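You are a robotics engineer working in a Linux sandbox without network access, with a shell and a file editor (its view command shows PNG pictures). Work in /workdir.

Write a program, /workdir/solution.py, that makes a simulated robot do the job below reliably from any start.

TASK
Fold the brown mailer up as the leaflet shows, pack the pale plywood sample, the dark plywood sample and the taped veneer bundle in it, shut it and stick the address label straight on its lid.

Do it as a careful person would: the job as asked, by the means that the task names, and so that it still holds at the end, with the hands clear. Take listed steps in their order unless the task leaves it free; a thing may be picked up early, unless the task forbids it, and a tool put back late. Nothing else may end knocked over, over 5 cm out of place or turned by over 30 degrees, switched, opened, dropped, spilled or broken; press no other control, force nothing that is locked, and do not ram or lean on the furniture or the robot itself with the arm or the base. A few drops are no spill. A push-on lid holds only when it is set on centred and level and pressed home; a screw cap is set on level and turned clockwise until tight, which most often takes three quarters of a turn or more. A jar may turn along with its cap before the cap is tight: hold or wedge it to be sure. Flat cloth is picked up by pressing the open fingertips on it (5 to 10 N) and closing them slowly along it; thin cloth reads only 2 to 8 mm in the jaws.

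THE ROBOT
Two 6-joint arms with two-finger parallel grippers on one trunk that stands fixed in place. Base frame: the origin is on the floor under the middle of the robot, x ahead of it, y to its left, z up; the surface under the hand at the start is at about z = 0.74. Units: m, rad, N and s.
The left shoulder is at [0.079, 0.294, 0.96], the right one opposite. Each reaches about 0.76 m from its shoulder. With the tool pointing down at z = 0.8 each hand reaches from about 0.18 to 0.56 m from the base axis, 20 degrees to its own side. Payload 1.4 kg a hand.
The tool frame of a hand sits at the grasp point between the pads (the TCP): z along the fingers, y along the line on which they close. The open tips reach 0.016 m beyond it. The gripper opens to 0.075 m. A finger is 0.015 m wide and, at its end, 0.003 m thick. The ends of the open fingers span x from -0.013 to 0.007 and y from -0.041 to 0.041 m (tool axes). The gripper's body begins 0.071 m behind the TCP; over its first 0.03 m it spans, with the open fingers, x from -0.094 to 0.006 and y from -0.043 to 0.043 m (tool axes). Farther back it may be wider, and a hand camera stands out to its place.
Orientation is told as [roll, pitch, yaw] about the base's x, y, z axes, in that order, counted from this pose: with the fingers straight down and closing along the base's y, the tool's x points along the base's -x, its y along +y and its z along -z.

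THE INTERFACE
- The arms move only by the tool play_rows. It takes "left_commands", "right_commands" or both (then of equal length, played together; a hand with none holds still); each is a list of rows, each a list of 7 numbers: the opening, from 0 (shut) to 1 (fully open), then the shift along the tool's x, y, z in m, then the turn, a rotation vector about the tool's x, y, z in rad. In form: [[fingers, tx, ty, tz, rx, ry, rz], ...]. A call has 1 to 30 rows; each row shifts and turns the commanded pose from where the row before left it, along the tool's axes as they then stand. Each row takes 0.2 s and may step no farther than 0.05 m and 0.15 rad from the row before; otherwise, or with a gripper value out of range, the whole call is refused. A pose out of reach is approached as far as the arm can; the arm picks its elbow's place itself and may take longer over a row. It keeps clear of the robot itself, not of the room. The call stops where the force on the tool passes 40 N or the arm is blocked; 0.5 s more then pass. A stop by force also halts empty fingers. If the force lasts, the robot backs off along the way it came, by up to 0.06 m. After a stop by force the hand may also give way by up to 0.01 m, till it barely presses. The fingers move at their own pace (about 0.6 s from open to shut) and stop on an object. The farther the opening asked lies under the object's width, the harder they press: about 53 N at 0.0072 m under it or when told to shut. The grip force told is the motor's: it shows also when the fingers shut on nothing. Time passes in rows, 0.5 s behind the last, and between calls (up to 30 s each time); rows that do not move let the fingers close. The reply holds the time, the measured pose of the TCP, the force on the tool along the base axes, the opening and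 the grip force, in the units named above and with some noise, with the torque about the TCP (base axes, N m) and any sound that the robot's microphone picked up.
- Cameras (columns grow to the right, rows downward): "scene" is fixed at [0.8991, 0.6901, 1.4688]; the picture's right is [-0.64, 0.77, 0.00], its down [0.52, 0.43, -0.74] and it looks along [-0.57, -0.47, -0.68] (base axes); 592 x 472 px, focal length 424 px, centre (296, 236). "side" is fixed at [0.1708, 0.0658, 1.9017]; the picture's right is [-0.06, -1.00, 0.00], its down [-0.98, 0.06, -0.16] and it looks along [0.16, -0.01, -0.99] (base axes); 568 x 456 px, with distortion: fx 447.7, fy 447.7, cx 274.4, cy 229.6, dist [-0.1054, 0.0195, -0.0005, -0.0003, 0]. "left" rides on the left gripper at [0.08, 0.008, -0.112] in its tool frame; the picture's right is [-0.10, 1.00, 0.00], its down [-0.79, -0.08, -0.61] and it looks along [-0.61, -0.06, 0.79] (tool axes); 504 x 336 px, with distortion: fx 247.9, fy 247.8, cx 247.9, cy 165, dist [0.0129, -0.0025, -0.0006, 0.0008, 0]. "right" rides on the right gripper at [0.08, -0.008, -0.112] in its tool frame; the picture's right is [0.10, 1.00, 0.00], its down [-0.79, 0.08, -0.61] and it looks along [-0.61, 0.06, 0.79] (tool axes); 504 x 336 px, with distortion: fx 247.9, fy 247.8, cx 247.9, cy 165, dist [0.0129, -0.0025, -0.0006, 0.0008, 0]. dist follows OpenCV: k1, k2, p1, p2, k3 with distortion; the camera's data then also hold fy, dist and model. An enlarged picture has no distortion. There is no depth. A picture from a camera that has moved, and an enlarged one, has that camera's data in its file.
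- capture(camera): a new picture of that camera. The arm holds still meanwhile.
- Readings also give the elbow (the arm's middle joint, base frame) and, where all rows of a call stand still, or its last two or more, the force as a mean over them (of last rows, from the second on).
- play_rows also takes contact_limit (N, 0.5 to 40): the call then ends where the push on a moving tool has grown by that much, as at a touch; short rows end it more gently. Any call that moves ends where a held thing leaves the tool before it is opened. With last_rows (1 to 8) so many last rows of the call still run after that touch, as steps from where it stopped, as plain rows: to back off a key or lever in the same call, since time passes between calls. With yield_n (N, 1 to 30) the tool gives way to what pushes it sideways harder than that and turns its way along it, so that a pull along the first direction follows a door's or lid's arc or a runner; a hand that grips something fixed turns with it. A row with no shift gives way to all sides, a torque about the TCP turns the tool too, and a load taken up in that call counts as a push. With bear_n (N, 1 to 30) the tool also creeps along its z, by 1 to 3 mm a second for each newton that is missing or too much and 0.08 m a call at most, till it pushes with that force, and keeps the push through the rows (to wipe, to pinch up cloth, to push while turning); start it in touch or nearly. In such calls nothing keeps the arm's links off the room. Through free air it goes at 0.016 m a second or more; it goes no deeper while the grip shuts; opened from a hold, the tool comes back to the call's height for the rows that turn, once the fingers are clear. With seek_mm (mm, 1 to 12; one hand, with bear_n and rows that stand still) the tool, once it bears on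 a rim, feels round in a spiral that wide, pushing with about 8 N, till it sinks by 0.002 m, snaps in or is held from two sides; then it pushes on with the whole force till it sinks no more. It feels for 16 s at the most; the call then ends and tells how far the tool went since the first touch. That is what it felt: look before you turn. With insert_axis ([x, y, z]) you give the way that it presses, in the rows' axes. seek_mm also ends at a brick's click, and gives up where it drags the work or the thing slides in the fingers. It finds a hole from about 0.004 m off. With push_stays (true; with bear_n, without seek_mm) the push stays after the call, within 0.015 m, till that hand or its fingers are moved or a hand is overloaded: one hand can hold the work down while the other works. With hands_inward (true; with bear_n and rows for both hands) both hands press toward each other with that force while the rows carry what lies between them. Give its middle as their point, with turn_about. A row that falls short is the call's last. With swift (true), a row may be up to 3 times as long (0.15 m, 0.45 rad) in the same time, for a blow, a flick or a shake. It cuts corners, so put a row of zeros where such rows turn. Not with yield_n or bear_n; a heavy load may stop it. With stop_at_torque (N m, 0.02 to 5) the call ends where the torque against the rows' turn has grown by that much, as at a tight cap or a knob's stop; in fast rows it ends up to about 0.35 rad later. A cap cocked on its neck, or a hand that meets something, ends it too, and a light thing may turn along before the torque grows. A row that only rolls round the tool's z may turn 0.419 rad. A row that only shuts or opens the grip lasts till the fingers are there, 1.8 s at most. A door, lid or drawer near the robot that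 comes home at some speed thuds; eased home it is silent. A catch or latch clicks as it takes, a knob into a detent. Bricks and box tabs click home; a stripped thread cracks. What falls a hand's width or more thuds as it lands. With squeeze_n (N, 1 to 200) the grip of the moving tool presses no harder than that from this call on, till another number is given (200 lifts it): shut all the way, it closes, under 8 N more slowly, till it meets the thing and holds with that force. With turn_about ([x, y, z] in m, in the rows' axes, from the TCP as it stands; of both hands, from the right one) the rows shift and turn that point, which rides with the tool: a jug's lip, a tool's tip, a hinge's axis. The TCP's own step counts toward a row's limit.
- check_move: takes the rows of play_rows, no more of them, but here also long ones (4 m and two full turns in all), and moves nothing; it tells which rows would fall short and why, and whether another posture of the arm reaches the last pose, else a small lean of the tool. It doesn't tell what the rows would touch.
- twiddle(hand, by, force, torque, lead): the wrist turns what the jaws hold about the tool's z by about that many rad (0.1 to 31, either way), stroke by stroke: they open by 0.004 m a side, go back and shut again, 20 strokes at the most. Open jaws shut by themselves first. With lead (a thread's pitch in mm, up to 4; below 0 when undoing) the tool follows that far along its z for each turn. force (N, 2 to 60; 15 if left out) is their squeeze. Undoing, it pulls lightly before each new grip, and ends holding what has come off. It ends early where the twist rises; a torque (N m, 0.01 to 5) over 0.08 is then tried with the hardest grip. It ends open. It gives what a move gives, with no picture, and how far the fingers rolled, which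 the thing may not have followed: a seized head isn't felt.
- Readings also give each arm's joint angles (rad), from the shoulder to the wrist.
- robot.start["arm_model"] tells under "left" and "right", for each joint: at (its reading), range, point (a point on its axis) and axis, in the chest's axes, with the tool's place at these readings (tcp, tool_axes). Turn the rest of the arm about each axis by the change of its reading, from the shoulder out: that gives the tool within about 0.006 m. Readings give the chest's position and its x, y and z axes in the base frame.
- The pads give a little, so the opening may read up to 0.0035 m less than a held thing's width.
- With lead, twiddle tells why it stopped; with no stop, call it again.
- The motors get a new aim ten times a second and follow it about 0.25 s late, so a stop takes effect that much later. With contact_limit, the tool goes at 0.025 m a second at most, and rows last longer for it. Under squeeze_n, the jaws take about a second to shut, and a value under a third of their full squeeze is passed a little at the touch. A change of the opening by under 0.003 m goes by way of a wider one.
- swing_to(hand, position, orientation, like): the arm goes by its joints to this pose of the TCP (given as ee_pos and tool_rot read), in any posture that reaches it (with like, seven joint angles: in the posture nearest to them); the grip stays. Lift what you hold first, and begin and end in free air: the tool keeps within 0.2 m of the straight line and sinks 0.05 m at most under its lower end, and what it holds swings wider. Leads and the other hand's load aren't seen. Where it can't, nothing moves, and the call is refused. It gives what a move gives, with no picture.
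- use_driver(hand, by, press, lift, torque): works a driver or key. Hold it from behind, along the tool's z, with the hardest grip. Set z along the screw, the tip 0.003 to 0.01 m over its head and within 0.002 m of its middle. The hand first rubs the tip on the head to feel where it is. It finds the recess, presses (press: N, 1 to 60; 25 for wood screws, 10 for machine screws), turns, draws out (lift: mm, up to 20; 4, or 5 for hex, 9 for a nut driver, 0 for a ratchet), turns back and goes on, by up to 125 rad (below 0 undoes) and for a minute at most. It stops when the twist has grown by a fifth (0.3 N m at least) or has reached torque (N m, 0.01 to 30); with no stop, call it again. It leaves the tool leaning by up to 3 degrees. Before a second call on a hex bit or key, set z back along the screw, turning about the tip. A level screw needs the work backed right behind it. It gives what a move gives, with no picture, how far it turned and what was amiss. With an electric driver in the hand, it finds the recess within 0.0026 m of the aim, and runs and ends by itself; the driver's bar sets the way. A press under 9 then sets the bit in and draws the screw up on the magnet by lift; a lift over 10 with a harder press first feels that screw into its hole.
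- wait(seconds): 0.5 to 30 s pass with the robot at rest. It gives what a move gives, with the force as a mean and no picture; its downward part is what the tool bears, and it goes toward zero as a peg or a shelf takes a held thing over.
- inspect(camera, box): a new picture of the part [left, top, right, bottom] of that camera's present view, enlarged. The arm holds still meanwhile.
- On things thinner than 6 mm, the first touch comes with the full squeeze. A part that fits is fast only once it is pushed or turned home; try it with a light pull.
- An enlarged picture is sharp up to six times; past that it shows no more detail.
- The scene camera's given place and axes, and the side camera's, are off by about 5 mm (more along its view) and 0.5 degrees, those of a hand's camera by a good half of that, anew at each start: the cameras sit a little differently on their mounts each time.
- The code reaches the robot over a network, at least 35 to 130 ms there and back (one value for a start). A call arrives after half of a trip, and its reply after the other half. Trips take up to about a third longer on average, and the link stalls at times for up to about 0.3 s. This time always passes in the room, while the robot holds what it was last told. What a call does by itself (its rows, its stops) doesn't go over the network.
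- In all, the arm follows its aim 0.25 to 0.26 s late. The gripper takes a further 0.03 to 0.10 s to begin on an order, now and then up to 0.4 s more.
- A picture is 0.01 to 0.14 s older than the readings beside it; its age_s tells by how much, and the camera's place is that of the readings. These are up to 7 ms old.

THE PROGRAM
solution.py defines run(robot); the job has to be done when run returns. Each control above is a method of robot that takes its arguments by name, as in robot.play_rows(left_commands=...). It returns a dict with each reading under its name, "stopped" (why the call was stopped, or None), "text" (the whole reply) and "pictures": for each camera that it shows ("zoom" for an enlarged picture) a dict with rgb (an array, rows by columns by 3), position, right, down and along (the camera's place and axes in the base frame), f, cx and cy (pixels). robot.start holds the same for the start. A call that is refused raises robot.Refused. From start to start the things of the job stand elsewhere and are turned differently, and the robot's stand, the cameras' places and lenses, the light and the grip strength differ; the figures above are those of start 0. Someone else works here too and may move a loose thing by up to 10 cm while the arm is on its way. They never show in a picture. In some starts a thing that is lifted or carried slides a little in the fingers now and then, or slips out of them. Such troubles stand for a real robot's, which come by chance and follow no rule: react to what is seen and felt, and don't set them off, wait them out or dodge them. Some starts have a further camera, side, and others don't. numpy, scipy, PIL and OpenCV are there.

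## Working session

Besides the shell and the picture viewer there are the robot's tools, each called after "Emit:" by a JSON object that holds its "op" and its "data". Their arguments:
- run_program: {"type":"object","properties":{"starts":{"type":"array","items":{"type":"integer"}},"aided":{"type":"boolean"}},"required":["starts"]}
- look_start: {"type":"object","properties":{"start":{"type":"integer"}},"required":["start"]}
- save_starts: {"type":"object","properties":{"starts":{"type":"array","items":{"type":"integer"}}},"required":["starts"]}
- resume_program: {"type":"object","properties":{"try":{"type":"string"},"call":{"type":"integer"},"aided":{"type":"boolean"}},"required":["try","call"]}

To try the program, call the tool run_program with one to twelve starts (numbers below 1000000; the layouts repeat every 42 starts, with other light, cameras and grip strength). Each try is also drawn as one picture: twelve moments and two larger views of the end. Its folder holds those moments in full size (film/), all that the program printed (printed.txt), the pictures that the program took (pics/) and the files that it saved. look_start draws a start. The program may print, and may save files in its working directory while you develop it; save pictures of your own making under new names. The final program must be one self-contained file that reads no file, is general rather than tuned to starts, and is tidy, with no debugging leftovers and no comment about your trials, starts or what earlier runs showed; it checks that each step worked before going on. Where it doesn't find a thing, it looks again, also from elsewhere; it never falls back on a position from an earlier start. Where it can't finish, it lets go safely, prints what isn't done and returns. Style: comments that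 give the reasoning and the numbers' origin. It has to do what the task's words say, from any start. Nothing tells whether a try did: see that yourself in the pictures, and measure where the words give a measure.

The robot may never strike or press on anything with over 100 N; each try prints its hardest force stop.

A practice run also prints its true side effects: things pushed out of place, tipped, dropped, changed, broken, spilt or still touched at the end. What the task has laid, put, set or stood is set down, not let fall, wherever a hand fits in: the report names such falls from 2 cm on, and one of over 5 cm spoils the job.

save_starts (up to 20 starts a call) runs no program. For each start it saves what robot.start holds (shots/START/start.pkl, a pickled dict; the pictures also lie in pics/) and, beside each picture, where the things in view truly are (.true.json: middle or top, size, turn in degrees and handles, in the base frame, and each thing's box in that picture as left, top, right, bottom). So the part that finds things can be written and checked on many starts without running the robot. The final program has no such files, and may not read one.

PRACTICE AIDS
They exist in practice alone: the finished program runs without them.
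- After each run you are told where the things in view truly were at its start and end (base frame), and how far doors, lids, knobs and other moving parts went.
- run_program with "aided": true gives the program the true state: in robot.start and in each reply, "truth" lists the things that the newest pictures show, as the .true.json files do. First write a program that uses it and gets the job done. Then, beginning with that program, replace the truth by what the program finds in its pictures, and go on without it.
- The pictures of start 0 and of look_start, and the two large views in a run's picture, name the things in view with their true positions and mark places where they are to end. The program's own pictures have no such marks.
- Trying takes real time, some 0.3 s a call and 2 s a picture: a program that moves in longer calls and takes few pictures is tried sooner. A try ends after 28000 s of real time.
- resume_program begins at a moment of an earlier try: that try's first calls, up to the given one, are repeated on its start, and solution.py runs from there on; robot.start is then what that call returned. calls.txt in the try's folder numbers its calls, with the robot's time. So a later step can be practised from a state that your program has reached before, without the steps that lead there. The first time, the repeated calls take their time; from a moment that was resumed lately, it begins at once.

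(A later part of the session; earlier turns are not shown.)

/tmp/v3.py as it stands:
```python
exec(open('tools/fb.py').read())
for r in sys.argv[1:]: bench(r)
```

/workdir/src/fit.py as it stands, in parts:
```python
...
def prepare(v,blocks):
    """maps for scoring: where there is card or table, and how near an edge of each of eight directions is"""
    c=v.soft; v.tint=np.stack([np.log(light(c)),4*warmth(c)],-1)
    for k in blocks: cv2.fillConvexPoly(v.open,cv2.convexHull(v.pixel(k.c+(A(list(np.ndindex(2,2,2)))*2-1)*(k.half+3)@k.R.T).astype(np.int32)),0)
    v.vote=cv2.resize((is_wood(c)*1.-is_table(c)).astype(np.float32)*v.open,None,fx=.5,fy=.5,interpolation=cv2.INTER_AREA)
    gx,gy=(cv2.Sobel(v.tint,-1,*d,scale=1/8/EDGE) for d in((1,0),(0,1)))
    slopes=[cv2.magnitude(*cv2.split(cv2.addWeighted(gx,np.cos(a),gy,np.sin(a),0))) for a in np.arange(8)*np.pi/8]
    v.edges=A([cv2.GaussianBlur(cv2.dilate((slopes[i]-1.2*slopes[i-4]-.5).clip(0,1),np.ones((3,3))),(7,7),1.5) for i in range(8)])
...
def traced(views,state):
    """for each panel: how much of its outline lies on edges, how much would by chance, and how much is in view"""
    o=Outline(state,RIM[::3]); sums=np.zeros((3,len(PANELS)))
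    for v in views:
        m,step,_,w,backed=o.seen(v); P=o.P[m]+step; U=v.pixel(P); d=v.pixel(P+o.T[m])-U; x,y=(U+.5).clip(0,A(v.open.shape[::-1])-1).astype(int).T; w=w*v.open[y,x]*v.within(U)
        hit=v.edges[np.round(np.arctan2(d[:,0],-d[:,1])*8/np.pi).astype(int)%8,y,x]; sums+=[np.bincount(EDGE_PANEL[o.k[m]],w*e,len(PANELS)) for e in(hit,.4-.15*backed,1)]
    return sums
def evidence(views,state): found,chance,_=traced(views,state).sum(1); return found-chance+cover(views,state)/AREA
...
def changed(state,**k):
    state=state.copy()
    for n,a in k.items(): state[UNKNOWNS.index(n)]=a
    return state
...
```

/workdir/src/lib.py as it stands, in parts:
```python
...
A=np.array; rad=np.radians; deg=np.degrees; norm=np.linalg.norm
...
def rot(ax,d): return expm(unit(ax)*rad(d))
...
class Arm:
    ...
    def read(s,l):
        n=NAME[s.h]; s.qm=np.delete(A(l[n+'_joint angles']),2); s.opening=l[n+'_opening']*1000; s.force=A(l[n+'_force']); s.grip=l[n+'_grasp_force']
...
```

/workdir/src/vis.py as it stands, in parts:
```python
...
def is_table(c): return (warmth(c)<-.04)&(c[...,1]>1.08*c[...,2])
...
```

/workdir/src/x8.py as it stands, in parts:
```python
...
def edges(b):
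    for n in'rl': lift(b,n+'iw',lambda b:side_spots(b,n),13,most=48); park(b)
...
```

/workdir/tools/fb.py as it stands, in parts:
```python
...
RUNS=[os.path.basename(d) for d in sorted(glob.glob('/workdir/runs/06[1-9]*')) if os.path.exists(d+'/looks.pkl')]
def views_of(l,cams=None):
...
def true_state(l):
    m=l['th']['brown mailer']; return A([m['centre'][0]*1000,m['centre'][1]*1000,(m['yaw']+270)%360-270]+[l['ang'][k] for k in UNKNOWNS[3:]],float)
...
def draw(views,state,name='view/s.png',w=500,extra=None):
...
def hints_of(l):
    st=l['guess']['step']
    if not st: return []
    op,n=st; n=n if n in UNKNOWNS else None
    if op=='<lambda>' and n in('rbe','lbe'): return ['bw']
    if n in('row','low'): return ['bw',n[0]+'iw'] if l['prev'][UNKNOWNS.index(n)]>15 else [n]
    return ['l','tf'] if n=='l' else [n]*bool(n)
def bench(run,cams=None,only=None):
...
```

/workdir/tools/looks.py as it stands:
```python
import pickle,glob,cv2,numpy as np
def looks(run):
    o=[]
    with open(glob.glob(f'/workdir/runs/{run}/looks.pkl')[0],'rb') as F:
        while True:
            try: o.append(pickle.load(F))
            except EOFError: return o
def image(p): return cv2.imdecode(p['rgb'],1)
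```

```bash
cd /workdir; sed -i "s/st=l\['guess'\]\['step'\]/st=l['guess'].setdefault('step',None)/; s/(l\[\"guess\"\]\[\"step\"\] or/(l[\"guess\"].get(\"step\") or/" tools/fb.py; export OMP_NUM_THREADS=1; (python3 /tmp/v3.py 061_start{1,13,26,33,37,7} 062_start{1,26} > /tmp/a.txt 2>&1 &  python3 /tmp/v3.py 062_start{33,37,40,7}  > /tmp/b.txt 2>&1; wait); cat /tmp/a.txt /tmp/b.txt | sed 's/_start/:/' | cut -c2-130 | grep -vE "s( [a-z]+=-?[0-9]+[-+][45]\??)+$"; cat > /tmp/v4.py <<'EOF'
exec(open('tools/fb.py').read())
rows=[]
for a in sys.argv[1:]:
    r,i=a.split(':'); i=int(i); V,s,tr=bench(r,only=[i-1,i])[-1]; rows.append(draw(V,s,None))
cv2.imwrite('view/s.png',np.vstack(rows))
EOF
python3 /tmp/v4.py 063_start13:22 063_start3:13 >/dev/null
```

```text
61:1 5 - q0.96 0s low=0+7 liw=-0-9
61:1 6 - q0.96 1s low=0+7 liw=-0-11
61:1 7 - q0.96 0s low=0+8 liw=-0-12
61:1 8 - q0.96 1s low=0+8 liw=-0-12
61:1 9 - q0.96 1s low=0+8 liw=-0-12
61:13 4 - q0.88 0s fw=31-26? lfe=0+9
61:13 15 - q0.93 1s riw=1-5 lfe=-10+11 liw=-0-5
61:13 16 - q0.95 1s riw=1-5 low=0+5 liw=-0-7
61:33 1 - q0.90 0s fw=31-19 rfe=1+5 lfe=0+9
61:33 2 - q0.95 1s lfe=-11+8
62:1 1 - q0.95 1s low=1+6 liw=-0-9
62:1 2 - q0.95 1s low=1+8 liw=-0-12
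62:1 3 - q0.96 1s low=0+7 liw=-0-11
62:1 4 - q0.96 1s low=1+7 liw=-0-10
62:1 5 - q0.96 1s low=0+4 liw=-0-6
62:1 8 - q0.93 0s rfe=86-88 low=0+5 liw=-0-6
62:1 9 - q0.93 1s rfe=86-86 lfe=88-89 low=0+4 liw=-0-6
62:1 10 - q0.93 1s rfe=86-87 lfe=88-88
62:1 11 - q0.93 1s rfe=86-85 riw=1-5 lfe=88-88 low=22+5 liw=1-4
62:1 12 - q0.92 4s lfe=88-86
62:1 13 - q0.92 1s lfe=88-87
62:1 14 - q0.93 2s lfe=88-84
62:1 20 - q0.88 3s low=90+7
62:1 23 - q0.89 1s tf=46-31
62:1 25 - q0.92 2s rlw=100-15
62:1 26 - q0.94 2s rlw=100-14
62:1 27 - q0.94 1s rlw=100-14
62:1 28 - q0.94 1s rlw=100-14
62:33 6 - q0.93 0s lfe=85-88
62:33 7 - q0.92 1s rfe=82-85 lfe=85-89
62:33 8 - q0.93 1s lfe=85-87
62:33 9 - q0.93 1s lfe=85-85
62:33 12 - q0.91 1s row=90+8
62:33 13 - q0.90 1s row=90+8
62:33 14 - q0.92 2s row=90+8
62:33 15 - q0.92 1s row=90+8
62:37 12 - q0.90 0s row=25-23? riw=1-14
62:40 2 - q0.57 8s x=449+11 y=-33-6 yaw=-87+3 tilt=12-13 tf=-0-10? rfe=-0+53 rbe=0+14? row=3+37 riw=-1-13 rlw=-0+45? liw=2-8 llw=
62:40 9 - q0.93 0s lfe=89-91 lbe=91-4
62:40 10 - q0.93 0s lfe=88-91 lbe=91-4
62:40 11 - q0.47 13s x=435+50 y=144-11 tilt=37-35 fw=65-9 bw=37-40? tf=0-23? rfe=-26+45 rbe=86+12? rlw=0+131? lfe=87-39 lbe=90-61
62:40 12 - q0.26 10s x=382+47 y=137-108 yaw=-95+45 tilt=35-31 bw=36-21? l=-1-14? tf=0-29? rfe=-26+170 rbe=86+44? row=29+67? riw=-
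62:40 13 - q0.87 9s x=407-7 y=51-9 rfe=-26+189 lfe=87-29 lbe=90-4
62:40 14 - q0.90 2s x=406-6 y=50-9 rfe=-26+200 lbe=90-4
62:40 15 - q0.93 1s x=437-10 y=91-3 rfe=-26+200
62:40 16 - q0.94 1s x=394-10 rfe=-26+202
62:40 17 - q0.67 7s tilt=0+30 fw=74-59 bw=39+30? rfe=-26+28 row=30-16? lbe=91-4
62:40 18 - q0.69 3s tilt=0+29 fw=74-58 bw=38+30? rfe=-26+27 row=29-15? lfe=88-100 lbe=91-4
62:40 19 - q0.69 5s tilt=0+29 fw=74-56 bw=38+29? rfe=-26+27 row=29-15? riw=-0+4 lfe=88-100
```

View /workdir/view/s.png

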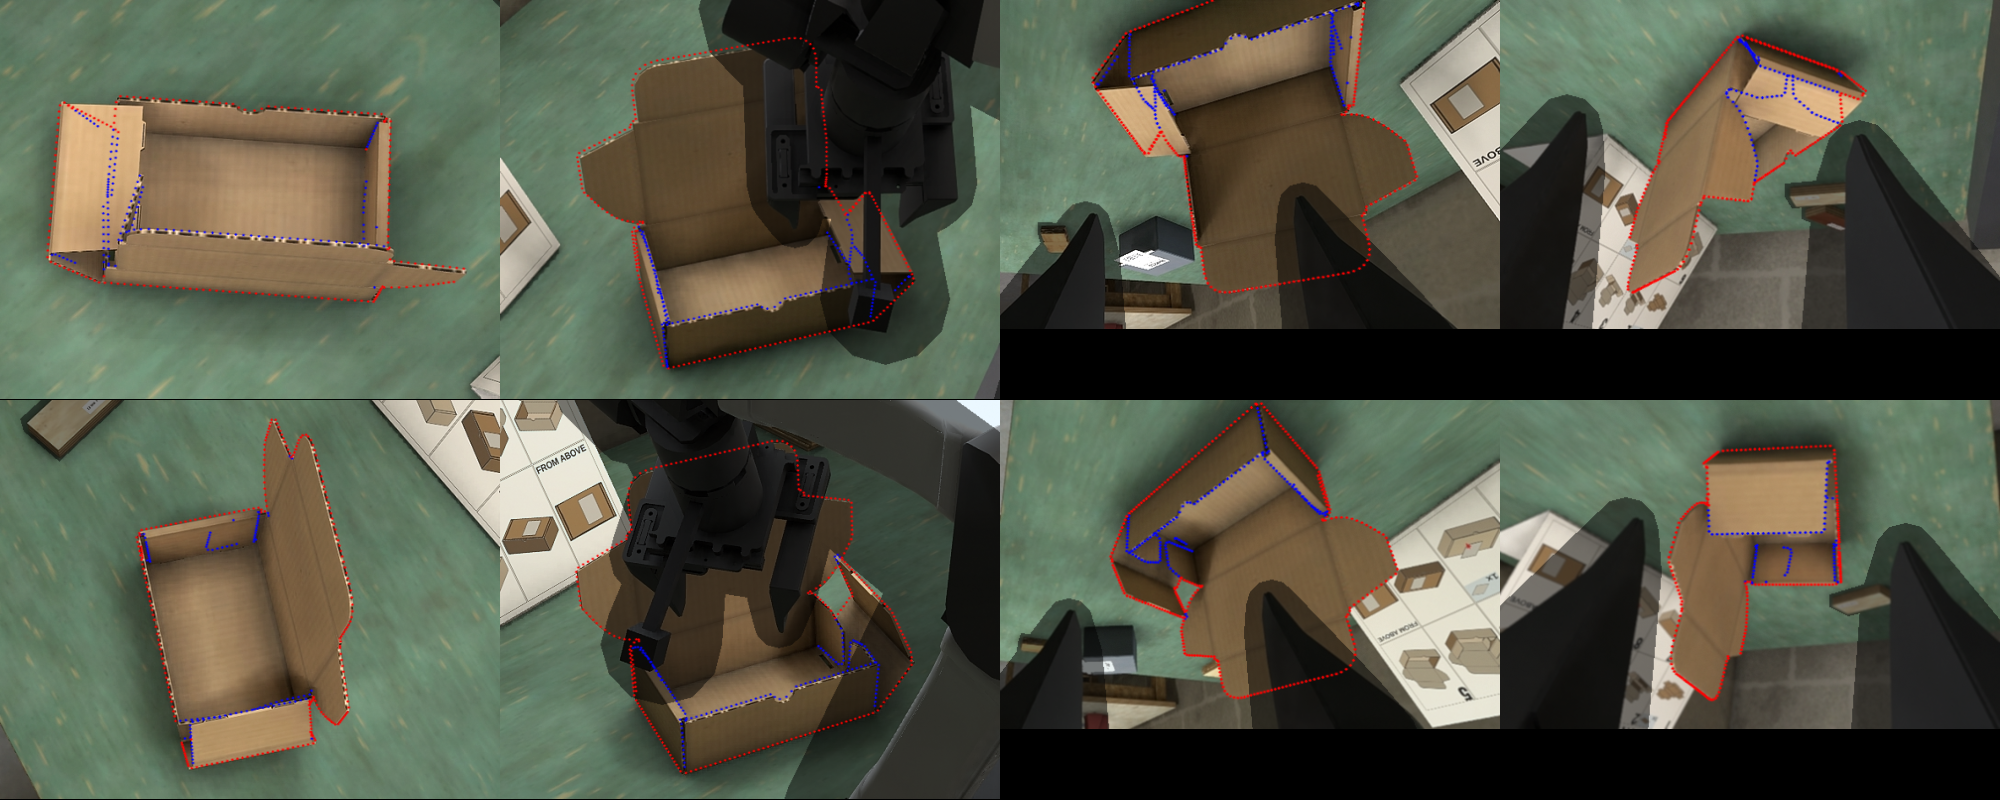

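```bash
cd /workdir; cat > /tmp/v5.py <<'EOF'
exec(open('tools/fb.py').read())
for r in RUNS[5::2]:
    L=looks(r); l=L[min(8,len(L)-1)]; V=views_of(l); o=''
    for v in V:
        prepare(v,[]); g=cv2.magnitude(*[cv2.Sobel(v.tint[...,0],-1,*d,scale=1/8) for d in((1,0),(0,1))]); o+=f' {v.cam} {v.edges.mean():.2f} tab{v.edges.mean(0)[is_table(v.soft)].mean():.2f} med{np.median(g):.3f}'
    print(r,o)
l=looks('062_start1')[9]; V=views_of(l); [prepare(v,[]) for v in V]; s=true_state(l); s2=changed(s,rfe=0,lfe=0); print(evidence(V,s),evidence(V,s2),traced(V,s2)[:,[5,11]])
top=draw(V,s2,None); 
for v in V: v.rgb=255*v.edges[[0,3,6]].transpose(1,2,0)
cv2.imwrite('view/s.png',np.vstack([top,draw(V,s*0,None)]))
EOF
python3 /tmp/v5.py
```

```text
061_start7  side 0.14 tab0.08 med0.010 scene 0.10 tab0.07 med0.010 left 0.19 tab0.11 med0.013 right 0.17 tab0.12 med0.012
062_start26  side 0.08 tab0.07 med0.007 scene 0.11 tab0.07 med0.008 left 0.18 tab0.11 med0.011 right 0.15 tab0.14 med0.010
062_start37  side 0.09 tab0.05 med0.009 scene 0.10 tab0.07 med0.008 left 0.18 tab0.12 med0.012 right 0.16 tab0.13 med0.011
062_start7  side 0.15 tab0.09 med0.010 scene 0.11 tab0.06 med0.010 left 0.20 tab0.11 med0.013 right 0.16 tab0.11 med0.012
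063_start18  side 0.10 tab0.05 med0.009 scene 0.15 tab0.08 med0.011 left 0.11 tab0.08 med0.009 right 0.10 tab0.07 med0.009
063_start3  side 0.09 tab0.06 med0.009 scene 0.15 tab0.10 med0.009 left 0.12 tab0.08 med0.009 right 0.09 tab0.05 med0.009
063_start40  side 0.10 tab0.06 med0.009 scene 0.12 tab0.07 med0.010 left 0.12 tab0.09 med0.010 right 0.11 tab0.07 med0.008
063_start9  side 0.08 tab0.05 med0.009 scene 0.12 tab0.07 med0.009 left 0.10 tab0.07 med0.009 right 0.13 tab0.09 med0.010
2285.914489455057 2269.567292480678 [[17.   8.4]
 [ 8.4  3.2]
 [28.2 10.5]]
```

View /workdir/view/s.png

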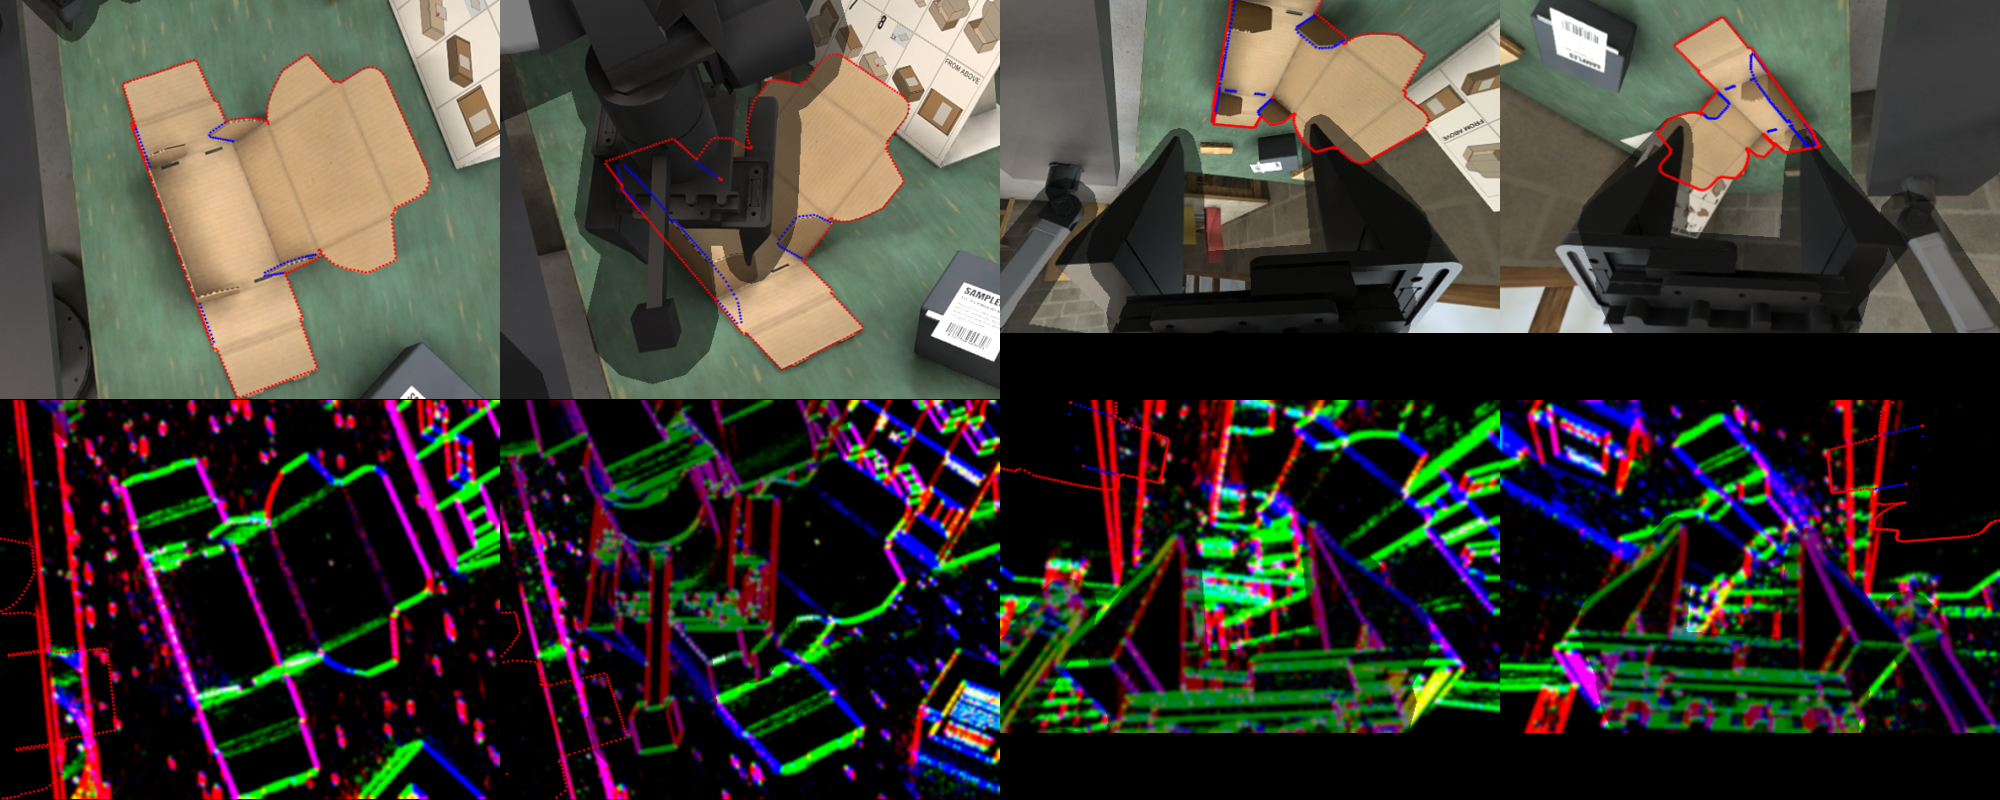

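```bash
cd /workdir; cat > /tmp/v3.py <<'EOF'
exec(open('tools/fb.py').read())
for r in sys.argv[2:]: bench(r,sys.argv[1].split(','))
EOF
export OMP_NUM_THREADS=1; (python3 /tmp/v3.py scene,left,right 063_start{37,13,18,2,3,5,9} > /tmp/a.txt 2>&1 &  python3 /tmp/v3.py left,right 063_start{37,13,18,2,3,5,9}  > /tmp/b.txt 2>&1; wait); for f in a b; do echo; cat /tmp/$f.txt | sed 's/_start/:/' | cut -c2-130 | grep -vE "s( [a-z]+=-?[0-9]+[-+][45]\??| row=[0-9]+-[0-9]+\?)*$"; done
```

```text
63:37 16 rlw q0.85 1s tf=-0+6
63:37 17 second q0.85 1s tf=-0+6
63:37 21 l q0.86 1s tf=82+36
63:37 22 label q0.87 0s tf=82+31 llw=96-7
63:37 23 label q0.87 0s tf=82+25 llw=96-9
63:13 18 row q0.91 1s row=77-25? riw=2-12
63:13 19 row q0.91 1s row=56-4? riw=39-10?
63:13 21 rlw q0.87 3s rlw=16+18
63:13 22 rlw q0.80 2s rfe=85-5 rbe=86+16? riw=62+72
63:13 23 rlw q0.79 2s rfe=85-7 rbe=86-14? row=52-9? riw=62+72
63:18 15 row q0.86 1s row=78-14? riw=2-13
63:3 13 row q0.92 1s row=72-21? riw=2-18
63:3 14 row q0.91 1s row=73-21? riw=2-14
63:3 15 row q0.92 1s row=73-22? riw=2-14
63:5 2 fw q0.93 0s rfe=-7+7
63:9 22 l q0.87 1s tf=90+29 llw=103-6
63:9 23 label q0.87 1s tf=88+30 llw=103-7
63:9 24 label q0.87 1s tf=88+32 llw=103-8

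63:37 14 low q0.91 1s tf=-0+7 low=90-8
63:37 15 llw q0.91 0s tf=-0+5 low=90-8
63:37 16 rlw q0.87 0s tf=-0+8 low=90-8 llw=103-4
63:37 17 second q0.88 0s tf=-0+8 low=90-7 llw=99-5
63:37 18 third q0.86 0s tf=-0+8 low=90-7 llw=96-5
63:37 19 first q0.90 0s tf=-0+9 low=90-7 llw=96-5
63:37 20 tf q0.83 2s tf=52-36 low=90-5 llw=96-4
63:37 21 l q0.89 1s tf=82+38 llw=96-5
63:37 22 label q0.90 0s tf=82+39 llw=96-6
63:37 23 label q0.89 0s tf=82+37 llw=96-7
63:13 17 row q0.93 0s tf=-0+6
63:13 18 row q0.94 1s tf=-0+5 row=77-25? riw=2-13
63:13 19 row q0.94 1s row=56-4? riw=39-10?
63:13 21 rlw q0.22 5s x=415-6 yaw=-136+31 fw=91-39 l=1-6 tf=-0+13 rlw=16+29 llw=1+102?
63:13 22 rlw q0.88 1s rfe=85-5 llw=1+100?
63:13 23 rlw q0.92 1s rfe=85-6
63:18 13 low q0.91 1s y=30-3 tf=0+6?
63:18 15 row q0.88 1s tf=-0+4 row=78-15? riw=2-12
63:2 13 row q0.93 1s tf=-0+6
63:2 14 row q0.88 1s tf=-0+6 row=46+19? riw=65-26?
63:2 15 row q0.92 1s tf=-0+6
63:3 12 row q0.87 1s row=75-11? riw=2-12
63:3 13 row q0.92 1s row=72-21? riw=2-17
63:3 14 row q0.92 1s row=73-22? riw=2-14
63:3 15 row q0.93 1s row=73-22? riw=2-13
63:5 2 fw q0.95 0s rfe=-7+6
63:9 14 row q0.92 1s tf=0+7
63:9 15 row q0.90 1s tf=0+6
63:9 16 llw q0.90 0s tf=0+7
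63:9 17 rlw q0.90 0s tf=0+7
63:9 18 third q0.89 0s tf=0+6
63:9 19 first q0.90 1s tf=0+6
63:9 20 second q0.90 0s tf=0+7
63:9 21 tf q0.86 1s tf=51-55
63:9 22 l q0.88 1s tf=90+28 llw=103-6
63:9 23 label q0.87 1s tf=88+26 llw=103-7
63:9 24 label q0.86 1s tf=88+26 llw=103-7
```

```bash
cd /workdir; ls shots/*/pics/*side.png | wc -l; ls shots | wc -l; for s in 9 37; do grep -A200 "plan close" runs/063_start$s/log.txt | grep -vE "^  now" | awk '/^close[0-8] /{next} {print}' | cut -c1-150 | grep -vE "^(dab|LAB|off|peel|up|at|held|arc)" | head -32; done
```

```text
46
46
plan close 3.7 right [  0.   65.9 174.5] [-0.6  0.  -0.8] [57, 57, 60, 61, 55, 48, 50, 49, 48, 48, 46, 42, 75, 75, 75, 75, 75, 75]
close9 1290.3 R[3 -25 94] d[3 -1 -5] F[-1 0 2] o41 box[1 4 1]0/0 l=79
close10 1291.6 R[3 -19 90] d[5 0 -6] F[1 0 2] o75 box[1 5 1]1/0 
close11 1293.0 R[2 -17 90] d[2 -1 -1] F[0 0 0] o75 
close12 1294.4 R[1 -14 90] d[1 0 1] F[3 -3 2] o75 
close13 1295.4 R[-3 -11 84] d[-3 2 3] F[0 0 4] o75 l=83 tf=93
close14 1296.5 R[-1 -12 77] d[-3 1 5] F[1 0 6] o75 l=88 tf=90
press 1297.8 R[-3 -12 78] d[-1 1 2] F[2 0 8] o75 
pressed 1313.4 L[-176 -194 284] d[-1 -1 1] F[0 1 -1] o75 R[-3 -12 78] d[-1 1 2] F[2 0 8] o75 
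ANG 1319.4 [ 435.   55. -100.] {'fw': 88, 'bw': 86, 'l': 88, 'tf': 90, 'rfe': 90, 'rbe': 90, 'row': 90, 'rwt': 86, 'riw': 93, 'rlw': 102, 'lfe': 90, '
STEP stick the label 1319.4
cost label 0
plan label 5.1 [ 0.   0.7 -0.7] [ 0.2 -0.1 -1. ]
hold 1351.5 L[18 23 77] d[-2 1 9] F[-1 3 16] o40 
plan smooth 0.5346769270320635 left [ 0.   0.2 -1. ]
ANG 1393.2 [ 435.   55. -101.] {'fw': 88, 'bw': 84, 'l': 90, 'tf': 88, 'rfe': 90, 'rbe': 90, 'row': 90, 'rwt': 86, 'riw': 93, 'rlw': 102, 'lfe': 90, '
END None [1, 2, 1, 1, 1, 1, 1, 1, 1, 1, 1, 1, 1, 1, 1, 1, 1, 1, 1]
ANG 1399.6 [ 435.   55. -101.] {'fw': 88, 'bw': 84, 'l': 90, 'tf': 88, 'rfe': 90, 'rbe': 90, 'row': 90, 'rwt': 86, 'riw': 93, 'rlw': 102, 'lfe': 90, '
plan close 1.8 left [  0.   66.  174.1] [ 0.5  0.  -0.9] [57, 57, 59, 60, 54, 47, 49, 48, 47, 47, 45, 41, 75, 75, 75, 75, 75, 75]
close9 1054.8 L[-3 -26 95] d[-3 -2 -4] F[1 1 1] o41 box[-1 5 1]0/0 l=79
close10 1056.0 L[-1 -19 92] d[-2 0 -2] F[-1 -1 1] o75 tf=94
close11 1057.4 L[2 -16 92] d[2 0 2] F[0 0 0] o75 
close12 1058.6 L[2 -13 91] d[2 1 3] F[-2 -2 2] o75 
close13 1059.6 L[3 -14 81] d[3 0 1] F[1 -1 2] o75 l=87 tf=90
close14 1060.6 L[1 -12 74] d[3 1 3] F[0 0 4] o75 l=92 tf=87
press 1061.5 L[-2 -17 67] d[-4 -5 -7] F[0 -1 10] o75 box[-2 5 1]0/0 l=96 tf=83
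pressed 1077.1 L[-2 -17 67] d[-4 -5 -7] F[0 -1 10] o75 R[265 -228 286] d[-2 -2 -2] F[0 0 0] o75 
ANG 1082.7 [423.  61. -74.] {'fw': 88, 'bw': 86, 'l': 96, 'tf': 82, 'rfe': 90, 'rbe': 90, 'row': 90, 'rwt': 81, 'riw': 98, 'rlw': 103, 'lfe': 90, 'lbe
STEP stick the label 1082.7
cost label 0
plan label 3.0 [-0.6  0.7 -0.4] [ 0.  0. -1.]
hold 1122.1 L[19 21 67] d[-1 -1 -1] F[1 3 14] o40 
plan smooth 0.0 left [ 0.  0. -1.]
ANG 1165.3 [423.  61. -74.] {'fw': 88, 'bw': 86, 'l': 97, 'tf': 82, 'rfe': 90, 'rbe': 90, 'row': 90, 'rwt': 81, 'riw': 98, 'rlw': 103, 'lfe': 90, 'lbe
END None [2, 1, 1, 1, 1, 1, 1, 1, 1, 1, 1, 1, 1, 1, 1, 1, 1, 1, 1]
ANG 1171.4 [423.  61. -74.] {'fw': 88, 'bw': 86, 'l': 97, 'tf': 82, 'rfe': 90, 'rbe': 90, 'row': 90, 'rwt': 81, 'riw': 98, 'rlw': 103, 'lfe': 90, 'lbe
```

Emit:
{"op": "save_starts", "data": {"starts": [1000,1001,1002,1003,1004,1005,1006,1007,1008,1009]}}

```text
shots/1000: start.pkl, pics/000_scene.true.json, pics/000_right.true.json, pics/000_left.true.json, pics/000_side.true.json
shots/1001: start.pkl, pics/000_scene.true.json, pics/000_right.true.json, pics/000_left.true.json, pics/000_side.true.json
shots/1002: start.pkl, pics/000_scene.true.json, pics/000_right.true.json, pics/000_left.true.json, pics/000_side.true.json
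shots/1003: start.pkl, pics/000_scene.true.json, pics/000_right.true.json, pics/000_left.true.json, pics/000_side.true.json
shots/1004: start.pkl, pics/000_scene.true.json, pics/000_right.true.json, pics/000_left.true.json, pics/000_side.true.json
shots/1005: start.pkl, pics/000_scene.true.json, pics/000_right.true.json, pics/000_left.true.json, pics/000_side.true.json
shots/1006: start.pkl, pics/000_scene.true.json, pics/000_right.true.json, pics/000_left.true.json, pics/000_side.true.json
shots/1007: start.pkl, pics/000_scene.true.json, pics/000_right.true.json, pics/000_left.true.json, pics/000_side.true.json
shots/1008: start.pkl, pics/000_scene.true.json, pics/000_right.true.json, pics/000_left.true.json, pics/000_side.true.json
shots/1009: start.pkl, pics/000_scene.true.json, pics/000_right.true.json, pics/000_left.true.json, pics/000_side.true.json
```

```bash
cd /workdir; cat > /tmp/v6.py <<'EOF'
exec(open('tools/fb.py').read())
for r in('063_start9','063_start37','062_start37','062_start1'):
  L=looks(r)
  for i in(-5,-4,-3,-1):
    l=L[i]; s=true_state(l); M=rot(Z,s[2]); print(r,i,'l',l['ang']['l'],'bw',l['ang']['bw'],[(n[:5],(M.T@(A(t['centre'])*1000-[*s[:2],740])).round().tolist(),round((t['yaw']-s[2])%180),t['tilt']) for n,t in l['th'].items() if 'sample' in n or 'bundle' in n])
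print(l['th']['brown mailer inside'])
V,s,tr=bench('063_start9',only=[20,21])[-1]; a=draw(V,s*0+[0]*len(s),None); V,s,tr=bench('063_start9',only=[21,22])[-1]
cv2.imwrite('view/s.png',np.vstack([a,draw(V,s*0,None)]))
EOF
python3 /tmp/v6.py
```

```text
063_start9 -5 l -1.0 bw 84.0 [('pale ', [34.0, 1.0, 12.0], 91, 0), ('dark ', [-31.0, -8.0, 12.0], 90, 0), ('taped', [43.0, 5.0, 30.0], 93, 0)]
063_start9 -4 l 1.1 bw 83.9 [('pale ', [32.0, 1.0, 12.0], 91, 0), ('dark ', [-31.0, -8.0, 12.0], 90, 0), ('taped', [42.0, 4.0, 30.0], 94, 0)]
063_start9 -3 l 87.7 bw 86.2 [('pale ', [34.0, -0.0, 12.0], 91, 0), ('dark ', [-31.0, -9.0, 12.0], 89, 0), ('taped', [43.0, 4.0, 30.0], 93, 0)]
063_start9 -1 l 89.6 bw 84.0 [('pale ', [34.0, 0.0, 12.0], 91, 0), ('dark ', [-31.0, -9.0, 12.0], 90, 0), ('taped', [42.0, 5.0, 30.0], 94, 0)]
063_start37 -5 l -1.0 bw 83.6 [('pale ', [-40.0, 5.0, 30.0], 90, 0), ('dark ', [-37.0, -4.0, 12.0], 90, 0), ('taped', [34.0, -2.0, 12.0], 89, 0)]
063_start37 -4 l 1.4 bw 83.6 [('pale ', [-41.0, 6.0, 30.0], 91, 0), ('dark ', [-38.0, -5.0, 12.0], 91, 0), ('taped', [34.0, -1.0, 12.0], 89, 0)]
063_start37 -3 l 96.5 bw 85.9 [('pale ', [-39.0, 5.0, 30.0], 90, 0), ('dark ', [-37.0, -5.0, 12.0], 91, 0), ('taped', [36.0, -3.0, 12.0], 89, 0)]
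063_start37 -1 l 96.6 bw 85.6 [('pale ', [-39.0, 5.0, 30.0], 90, 0), ('dark ', [-37.0, -5.0, 12.0], 91, 0), ('taped', [36.0, -3.0, 12.0], 89, 0)]
062_start37 -5 l 1.0 bw 83.6 [('pale ', [-3.0, 1.0, 30.0], 90, 0), ('dark ', [-37.0, 4.0, 12.0], 91, 0), ('taped', [30.0, -0.0, 12.0], 89, 0)]
062_start37 -4 l 36.5 bw 83.6 [('pale ', [-3.0, 4.0, 30.0], 91, 0), ('dark ', [-37.0, 5.0, 12.0], 91, 0), ('taped', [31.0, 3.0, 12.0], 90, 0)]
062_start37 -3 l 36.5 bw 83.6 [('pale ', [-3.0, 4.0, 30.0], 91, 0), ('dark ', [-37.0, 5.0, 12.0], 91, 0), ('taped', [31.0, 3.0, 12.0], 90, 0)]
062_start37 -1 l 36.5 bw 83.6 [('pale ', [-3.0, 4.0, 30.0], 91, 0), ('dark ', [-37.0, 5.0, 12.0], 91, 0), ('taped', [31.0, 3.0, 12.0], 90, 0)]
062_start1 -5 l 1.0 bw 84.0 [('pale ', [-3.0, -2.0, 30.0], 89, 0), ('dark ', [-34.0, -0.0, 12.0], 89, 0), ('taped', [38.0, 6.0, 12.0], 86, 0)]
062_start1 -4 l 41.4 bw 84.1 [('pale ', [-4.0, 12.0, 30.0], 90, 0), ('dark ', [-36.0, 9.0, 12.0], 90, 0), ('taped', [37.0, 8.0, 12.0], 87, 0)]
062_start1 -3 l 57.7 bw 84.1 [('pale ', [-5.0, 11.0, 30.0], 90, 0), ('dark ', [-36.0, 9.0, 12.0], 91, 0), ('taped', [37.0, 8.0, 12.0], 87, 0)]
062_start1 -1 l 57.7 bw 84.1 [('pale ', [-5.0, 11.0, 30.0], 90, 0), ('dark ', [-36.0, 9.0, 12.0], 91, 0), ('taped', [37.0, 8.0, 12.0], 87, 0)]
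{'name': 'brown mailer inside', 'top': [0.445, 0.049, 0.743], 'size': [0.162, 0.096], 'yaw': -79.0}Traceback (most recent call last):
  File "/tmp/v6.py", line 7, in <module>
    V,s,tr=bench('063_start9',only=[20,21])[-1]; a=draw(V,s*0+[0]*len(s),None); V,s,tr=bench('063_start9',only=[21,22])[-1]
           ~~~~~~~~~~~~~~~~~~~~~~~~~~~~~~~~^^^^
IndexError: list index out of range
```

View /workdir/view/s.png

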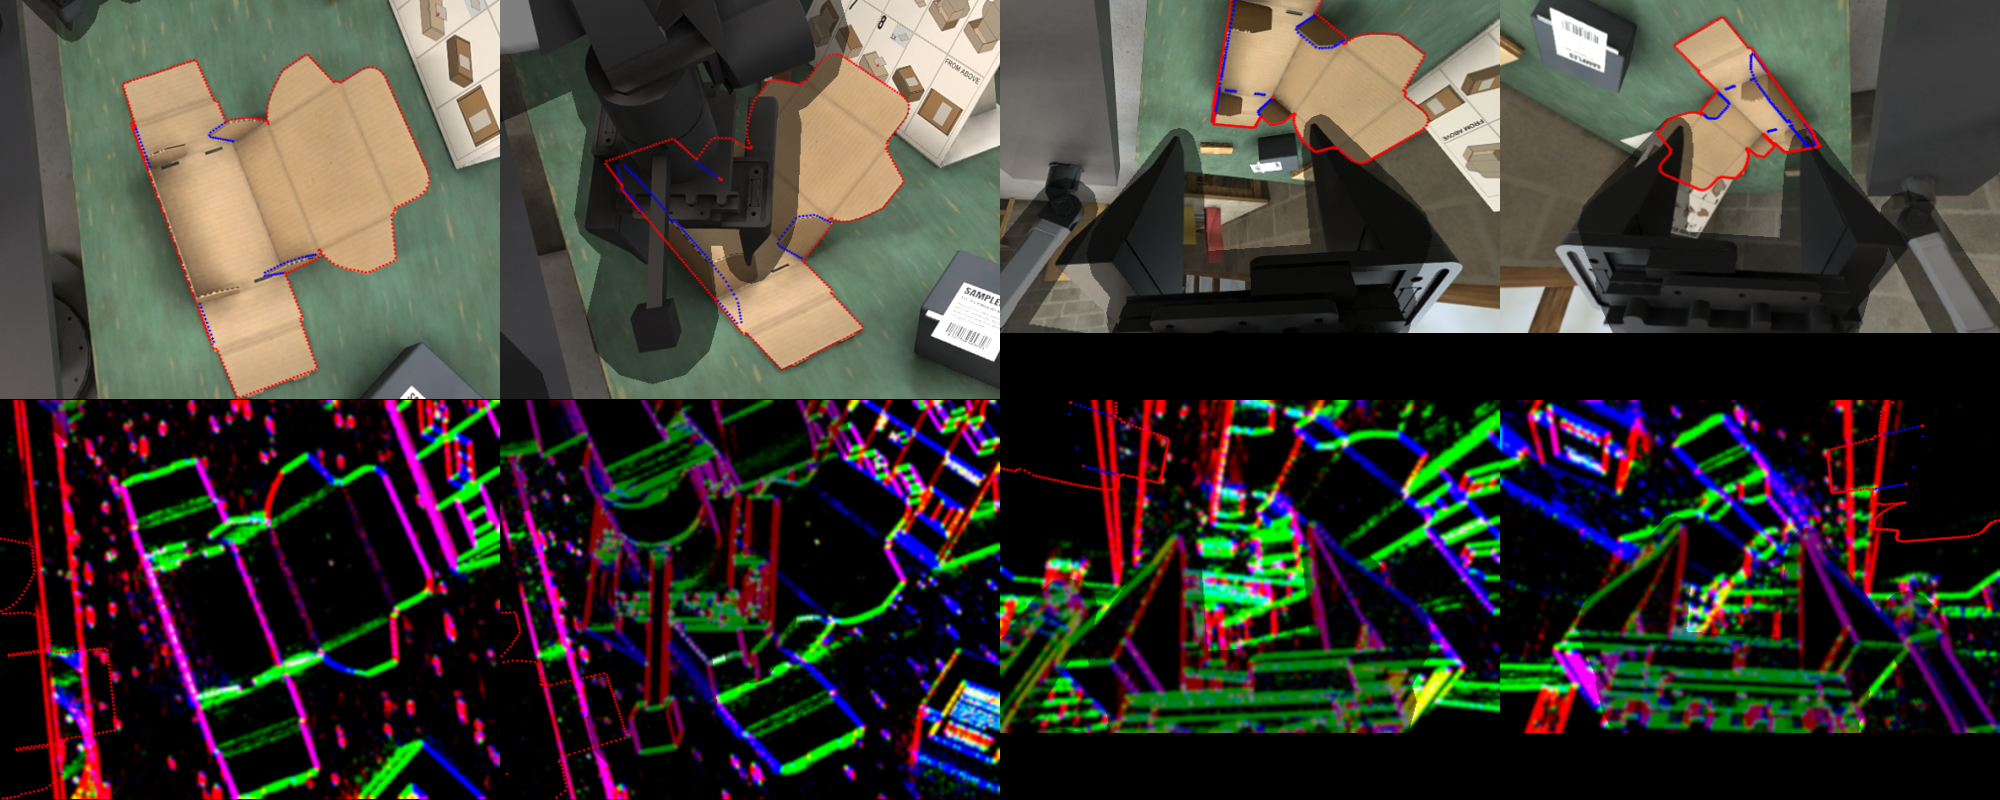

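```bash
cd /workdir; for s in 9 37; do grep -A300 "STEP pack" runs/063_start$s/log.txt | grep -E "^(transfer|seek|at|held|down|ANG|STEP fold the tuck)" | sed '/STEP fold the tuck/,$d' | cut -c1-140 | sed 's/{.*//' ; done; python3 - <<'EOF'
exec(open('tools/looks.py').read())
for r in('063_start9','063_start37'):
    L=looks(r); print([(n[:5],t['centre'],t['yaw']) for n,t in L[-9]['th'].items() if 'sample' in n or 'bundle' in n])
EOF
```

```text
transfer third 6.1 left [400. 530.   0.] [-0.1  0.6 -0.8] [ 30.  -10.    9.9]
seek third [398.5 528.4   0.1] 0.94
at 1140.0 L[-451 -144 6] d[-1 -2 -1] F[0 0 1] o72 box[0 0 1]0/0 l=-2
held 1142.4 L[-453 -144 6] d[-2 -2 -1] F[0 0 3] o48 R[350 -90 277] d[1 0 1] F[0 0 0] o75 
down 1151.8 L[30 -15 8] d[0 -5 -2] F[-1 -1 5] o48 
ANG 1158.0 [ 430.   57. -102.] 
transfer first 6.8 right [ 380. -450.    0.] [-0.1  0.7 -0.7] [ 30.  -10.   28.5]
seek first [ 381.3 -451.7    0.5] 0.75
at 1166.7 R[509 42 5] d[-1 -3 -3] F[0 0 3] o72 box[0 0 1]0/0 
held 1169.1 L[-173 -195 285] d[0 0 1] F[0 1 0] o75 R[509 42 5] d[-2 -2 -3] F[-1 -1 2] o48 
down 1180.7 R[34 -13 25] d[4 -3 -3] F[1 -1 3] o47 
ANG 1188.1 [ 430.   57. -102.] 
transfer second 9.2 left [280. 430.  60.] [-0.7  0.  -0.7] [-30.    4.   10.5]
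seek second [267.5 408.5  59.8] 0.56
transfer second 9.4 left [267.5 408.5  59.8] [-0.7  0.1 -0.7] [-30.    4.   10.5]
seek second [280.9 430.5  60. ] 0.92
transfer second 9.1 left [280.9 430.5  60. ] [-0.7  0.  -0.7] [-30.    4.   10.5]
seek second [267.5 408.6  59.9] 0.56
transfer second 9.4 left [267.5 408.6  59.9] [-0.7  0.1 -0.7] [-30.    4.   10.5]
seek second [281.1 430.9  59.9] 0.92
transfer second 9.1 left [281.1 430.9  59.9] [-0.7  0.1 -0.7] [-30.    4.   10.5]
seek second [281.5 433.   60. ] 1.0
at 1209.2 L[-337 -226 6] d[0 -3 -2] F[5 -1 10] o72 
held 1211.6 L[-338 -225 6] d[-1 -2 -1] F[1 -1 4] o48 R[348 -93 274] d[0 -2 -1] F[-1 1 0] o75 
down 1222.1 L[-31 -2 12] d[-1 -6 2] F[-1 -5 11] o48 box[1 1 1]0/0 
ANG 1228.4 [ 431.   58. -102.] 
transfer second 6.6 left [480. 540. 108.] [-0.6  0.  -0.8] [-30.  -10.    9.9]
seek second [479.7 540.1 109.6] 0.9
at 912.1 L[-434 206 8] d[-5 -3 1] F[1 0 1] o74 box[0 0 1]0/0 l=-1
held 914.5 L[-435 205 8] d[-5 -3 1] F[1 -1 2] o47 R[255 -238 288] d[0 -4 1] F[1 -1 0] o75 
down 928.1 L[-36 -11 12] d[-5 -2 2] F[0 -1 5] o47 box[-2 2 1]-1/0 
ANG 935.6 [420.  56. -73.] 
transfer third 6.5 left [380. 450.   0.] [ 0.2  0.7 -0.7] [-30.    4.   28.5]
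seek third [378.  453.   -0.1] 1.0
at 943.6 L[-393 72 6] d[-1 -4 -2] F[1 0 1] o72 box[0 0 1]0/0 
held 945.9 L[-393 72 5] d[-1 -4 -2] F[1 0 1] o47 R[260 -235 288] d[0 -4 0] F[0 0 0] o75 
down 957.6 L[-37 3 27] d[-7 -1 -2] F[0 0 3] o47 
ANG 964.5 [420.  56. -73.] 
transfer first 7.1 right [ 360. -365.   78.] [-0.5  0.3 -0.8] [ 30.  -10.    9.9]
seek first [ 360.4 -365.6   79.2] 0.83
at 970.5 R[396 -190 5] d[-2 -3 -2] F[0 0 0] o72 
held 972.7 L[-242 -82 282] d[-1 0 2] F[1 0 -1] o75 R[396 -190 5] d[-2 -3 -2] F[-2 0 1] o48 
down 984.9 R[33 -14 7] d[2 -5 -3] F[1 -2 3] o48 
ANG 991.0 [420.  57. -73.] 
[('pale ', [0.395, 0.524, 0.749], 1.0), ('dark ', [0.278, 0.426, 0.749], 60.0), ('taped', [0.384, -0.448, 0.749], 180.0)]
[('pale ', [0.375, 0.449, 0.749], -180.0), ('dark ', [0.479, 0.536, 0.749], 110.0), ('taped', [0.36, -0.363, 0.749], -102.0)]
```

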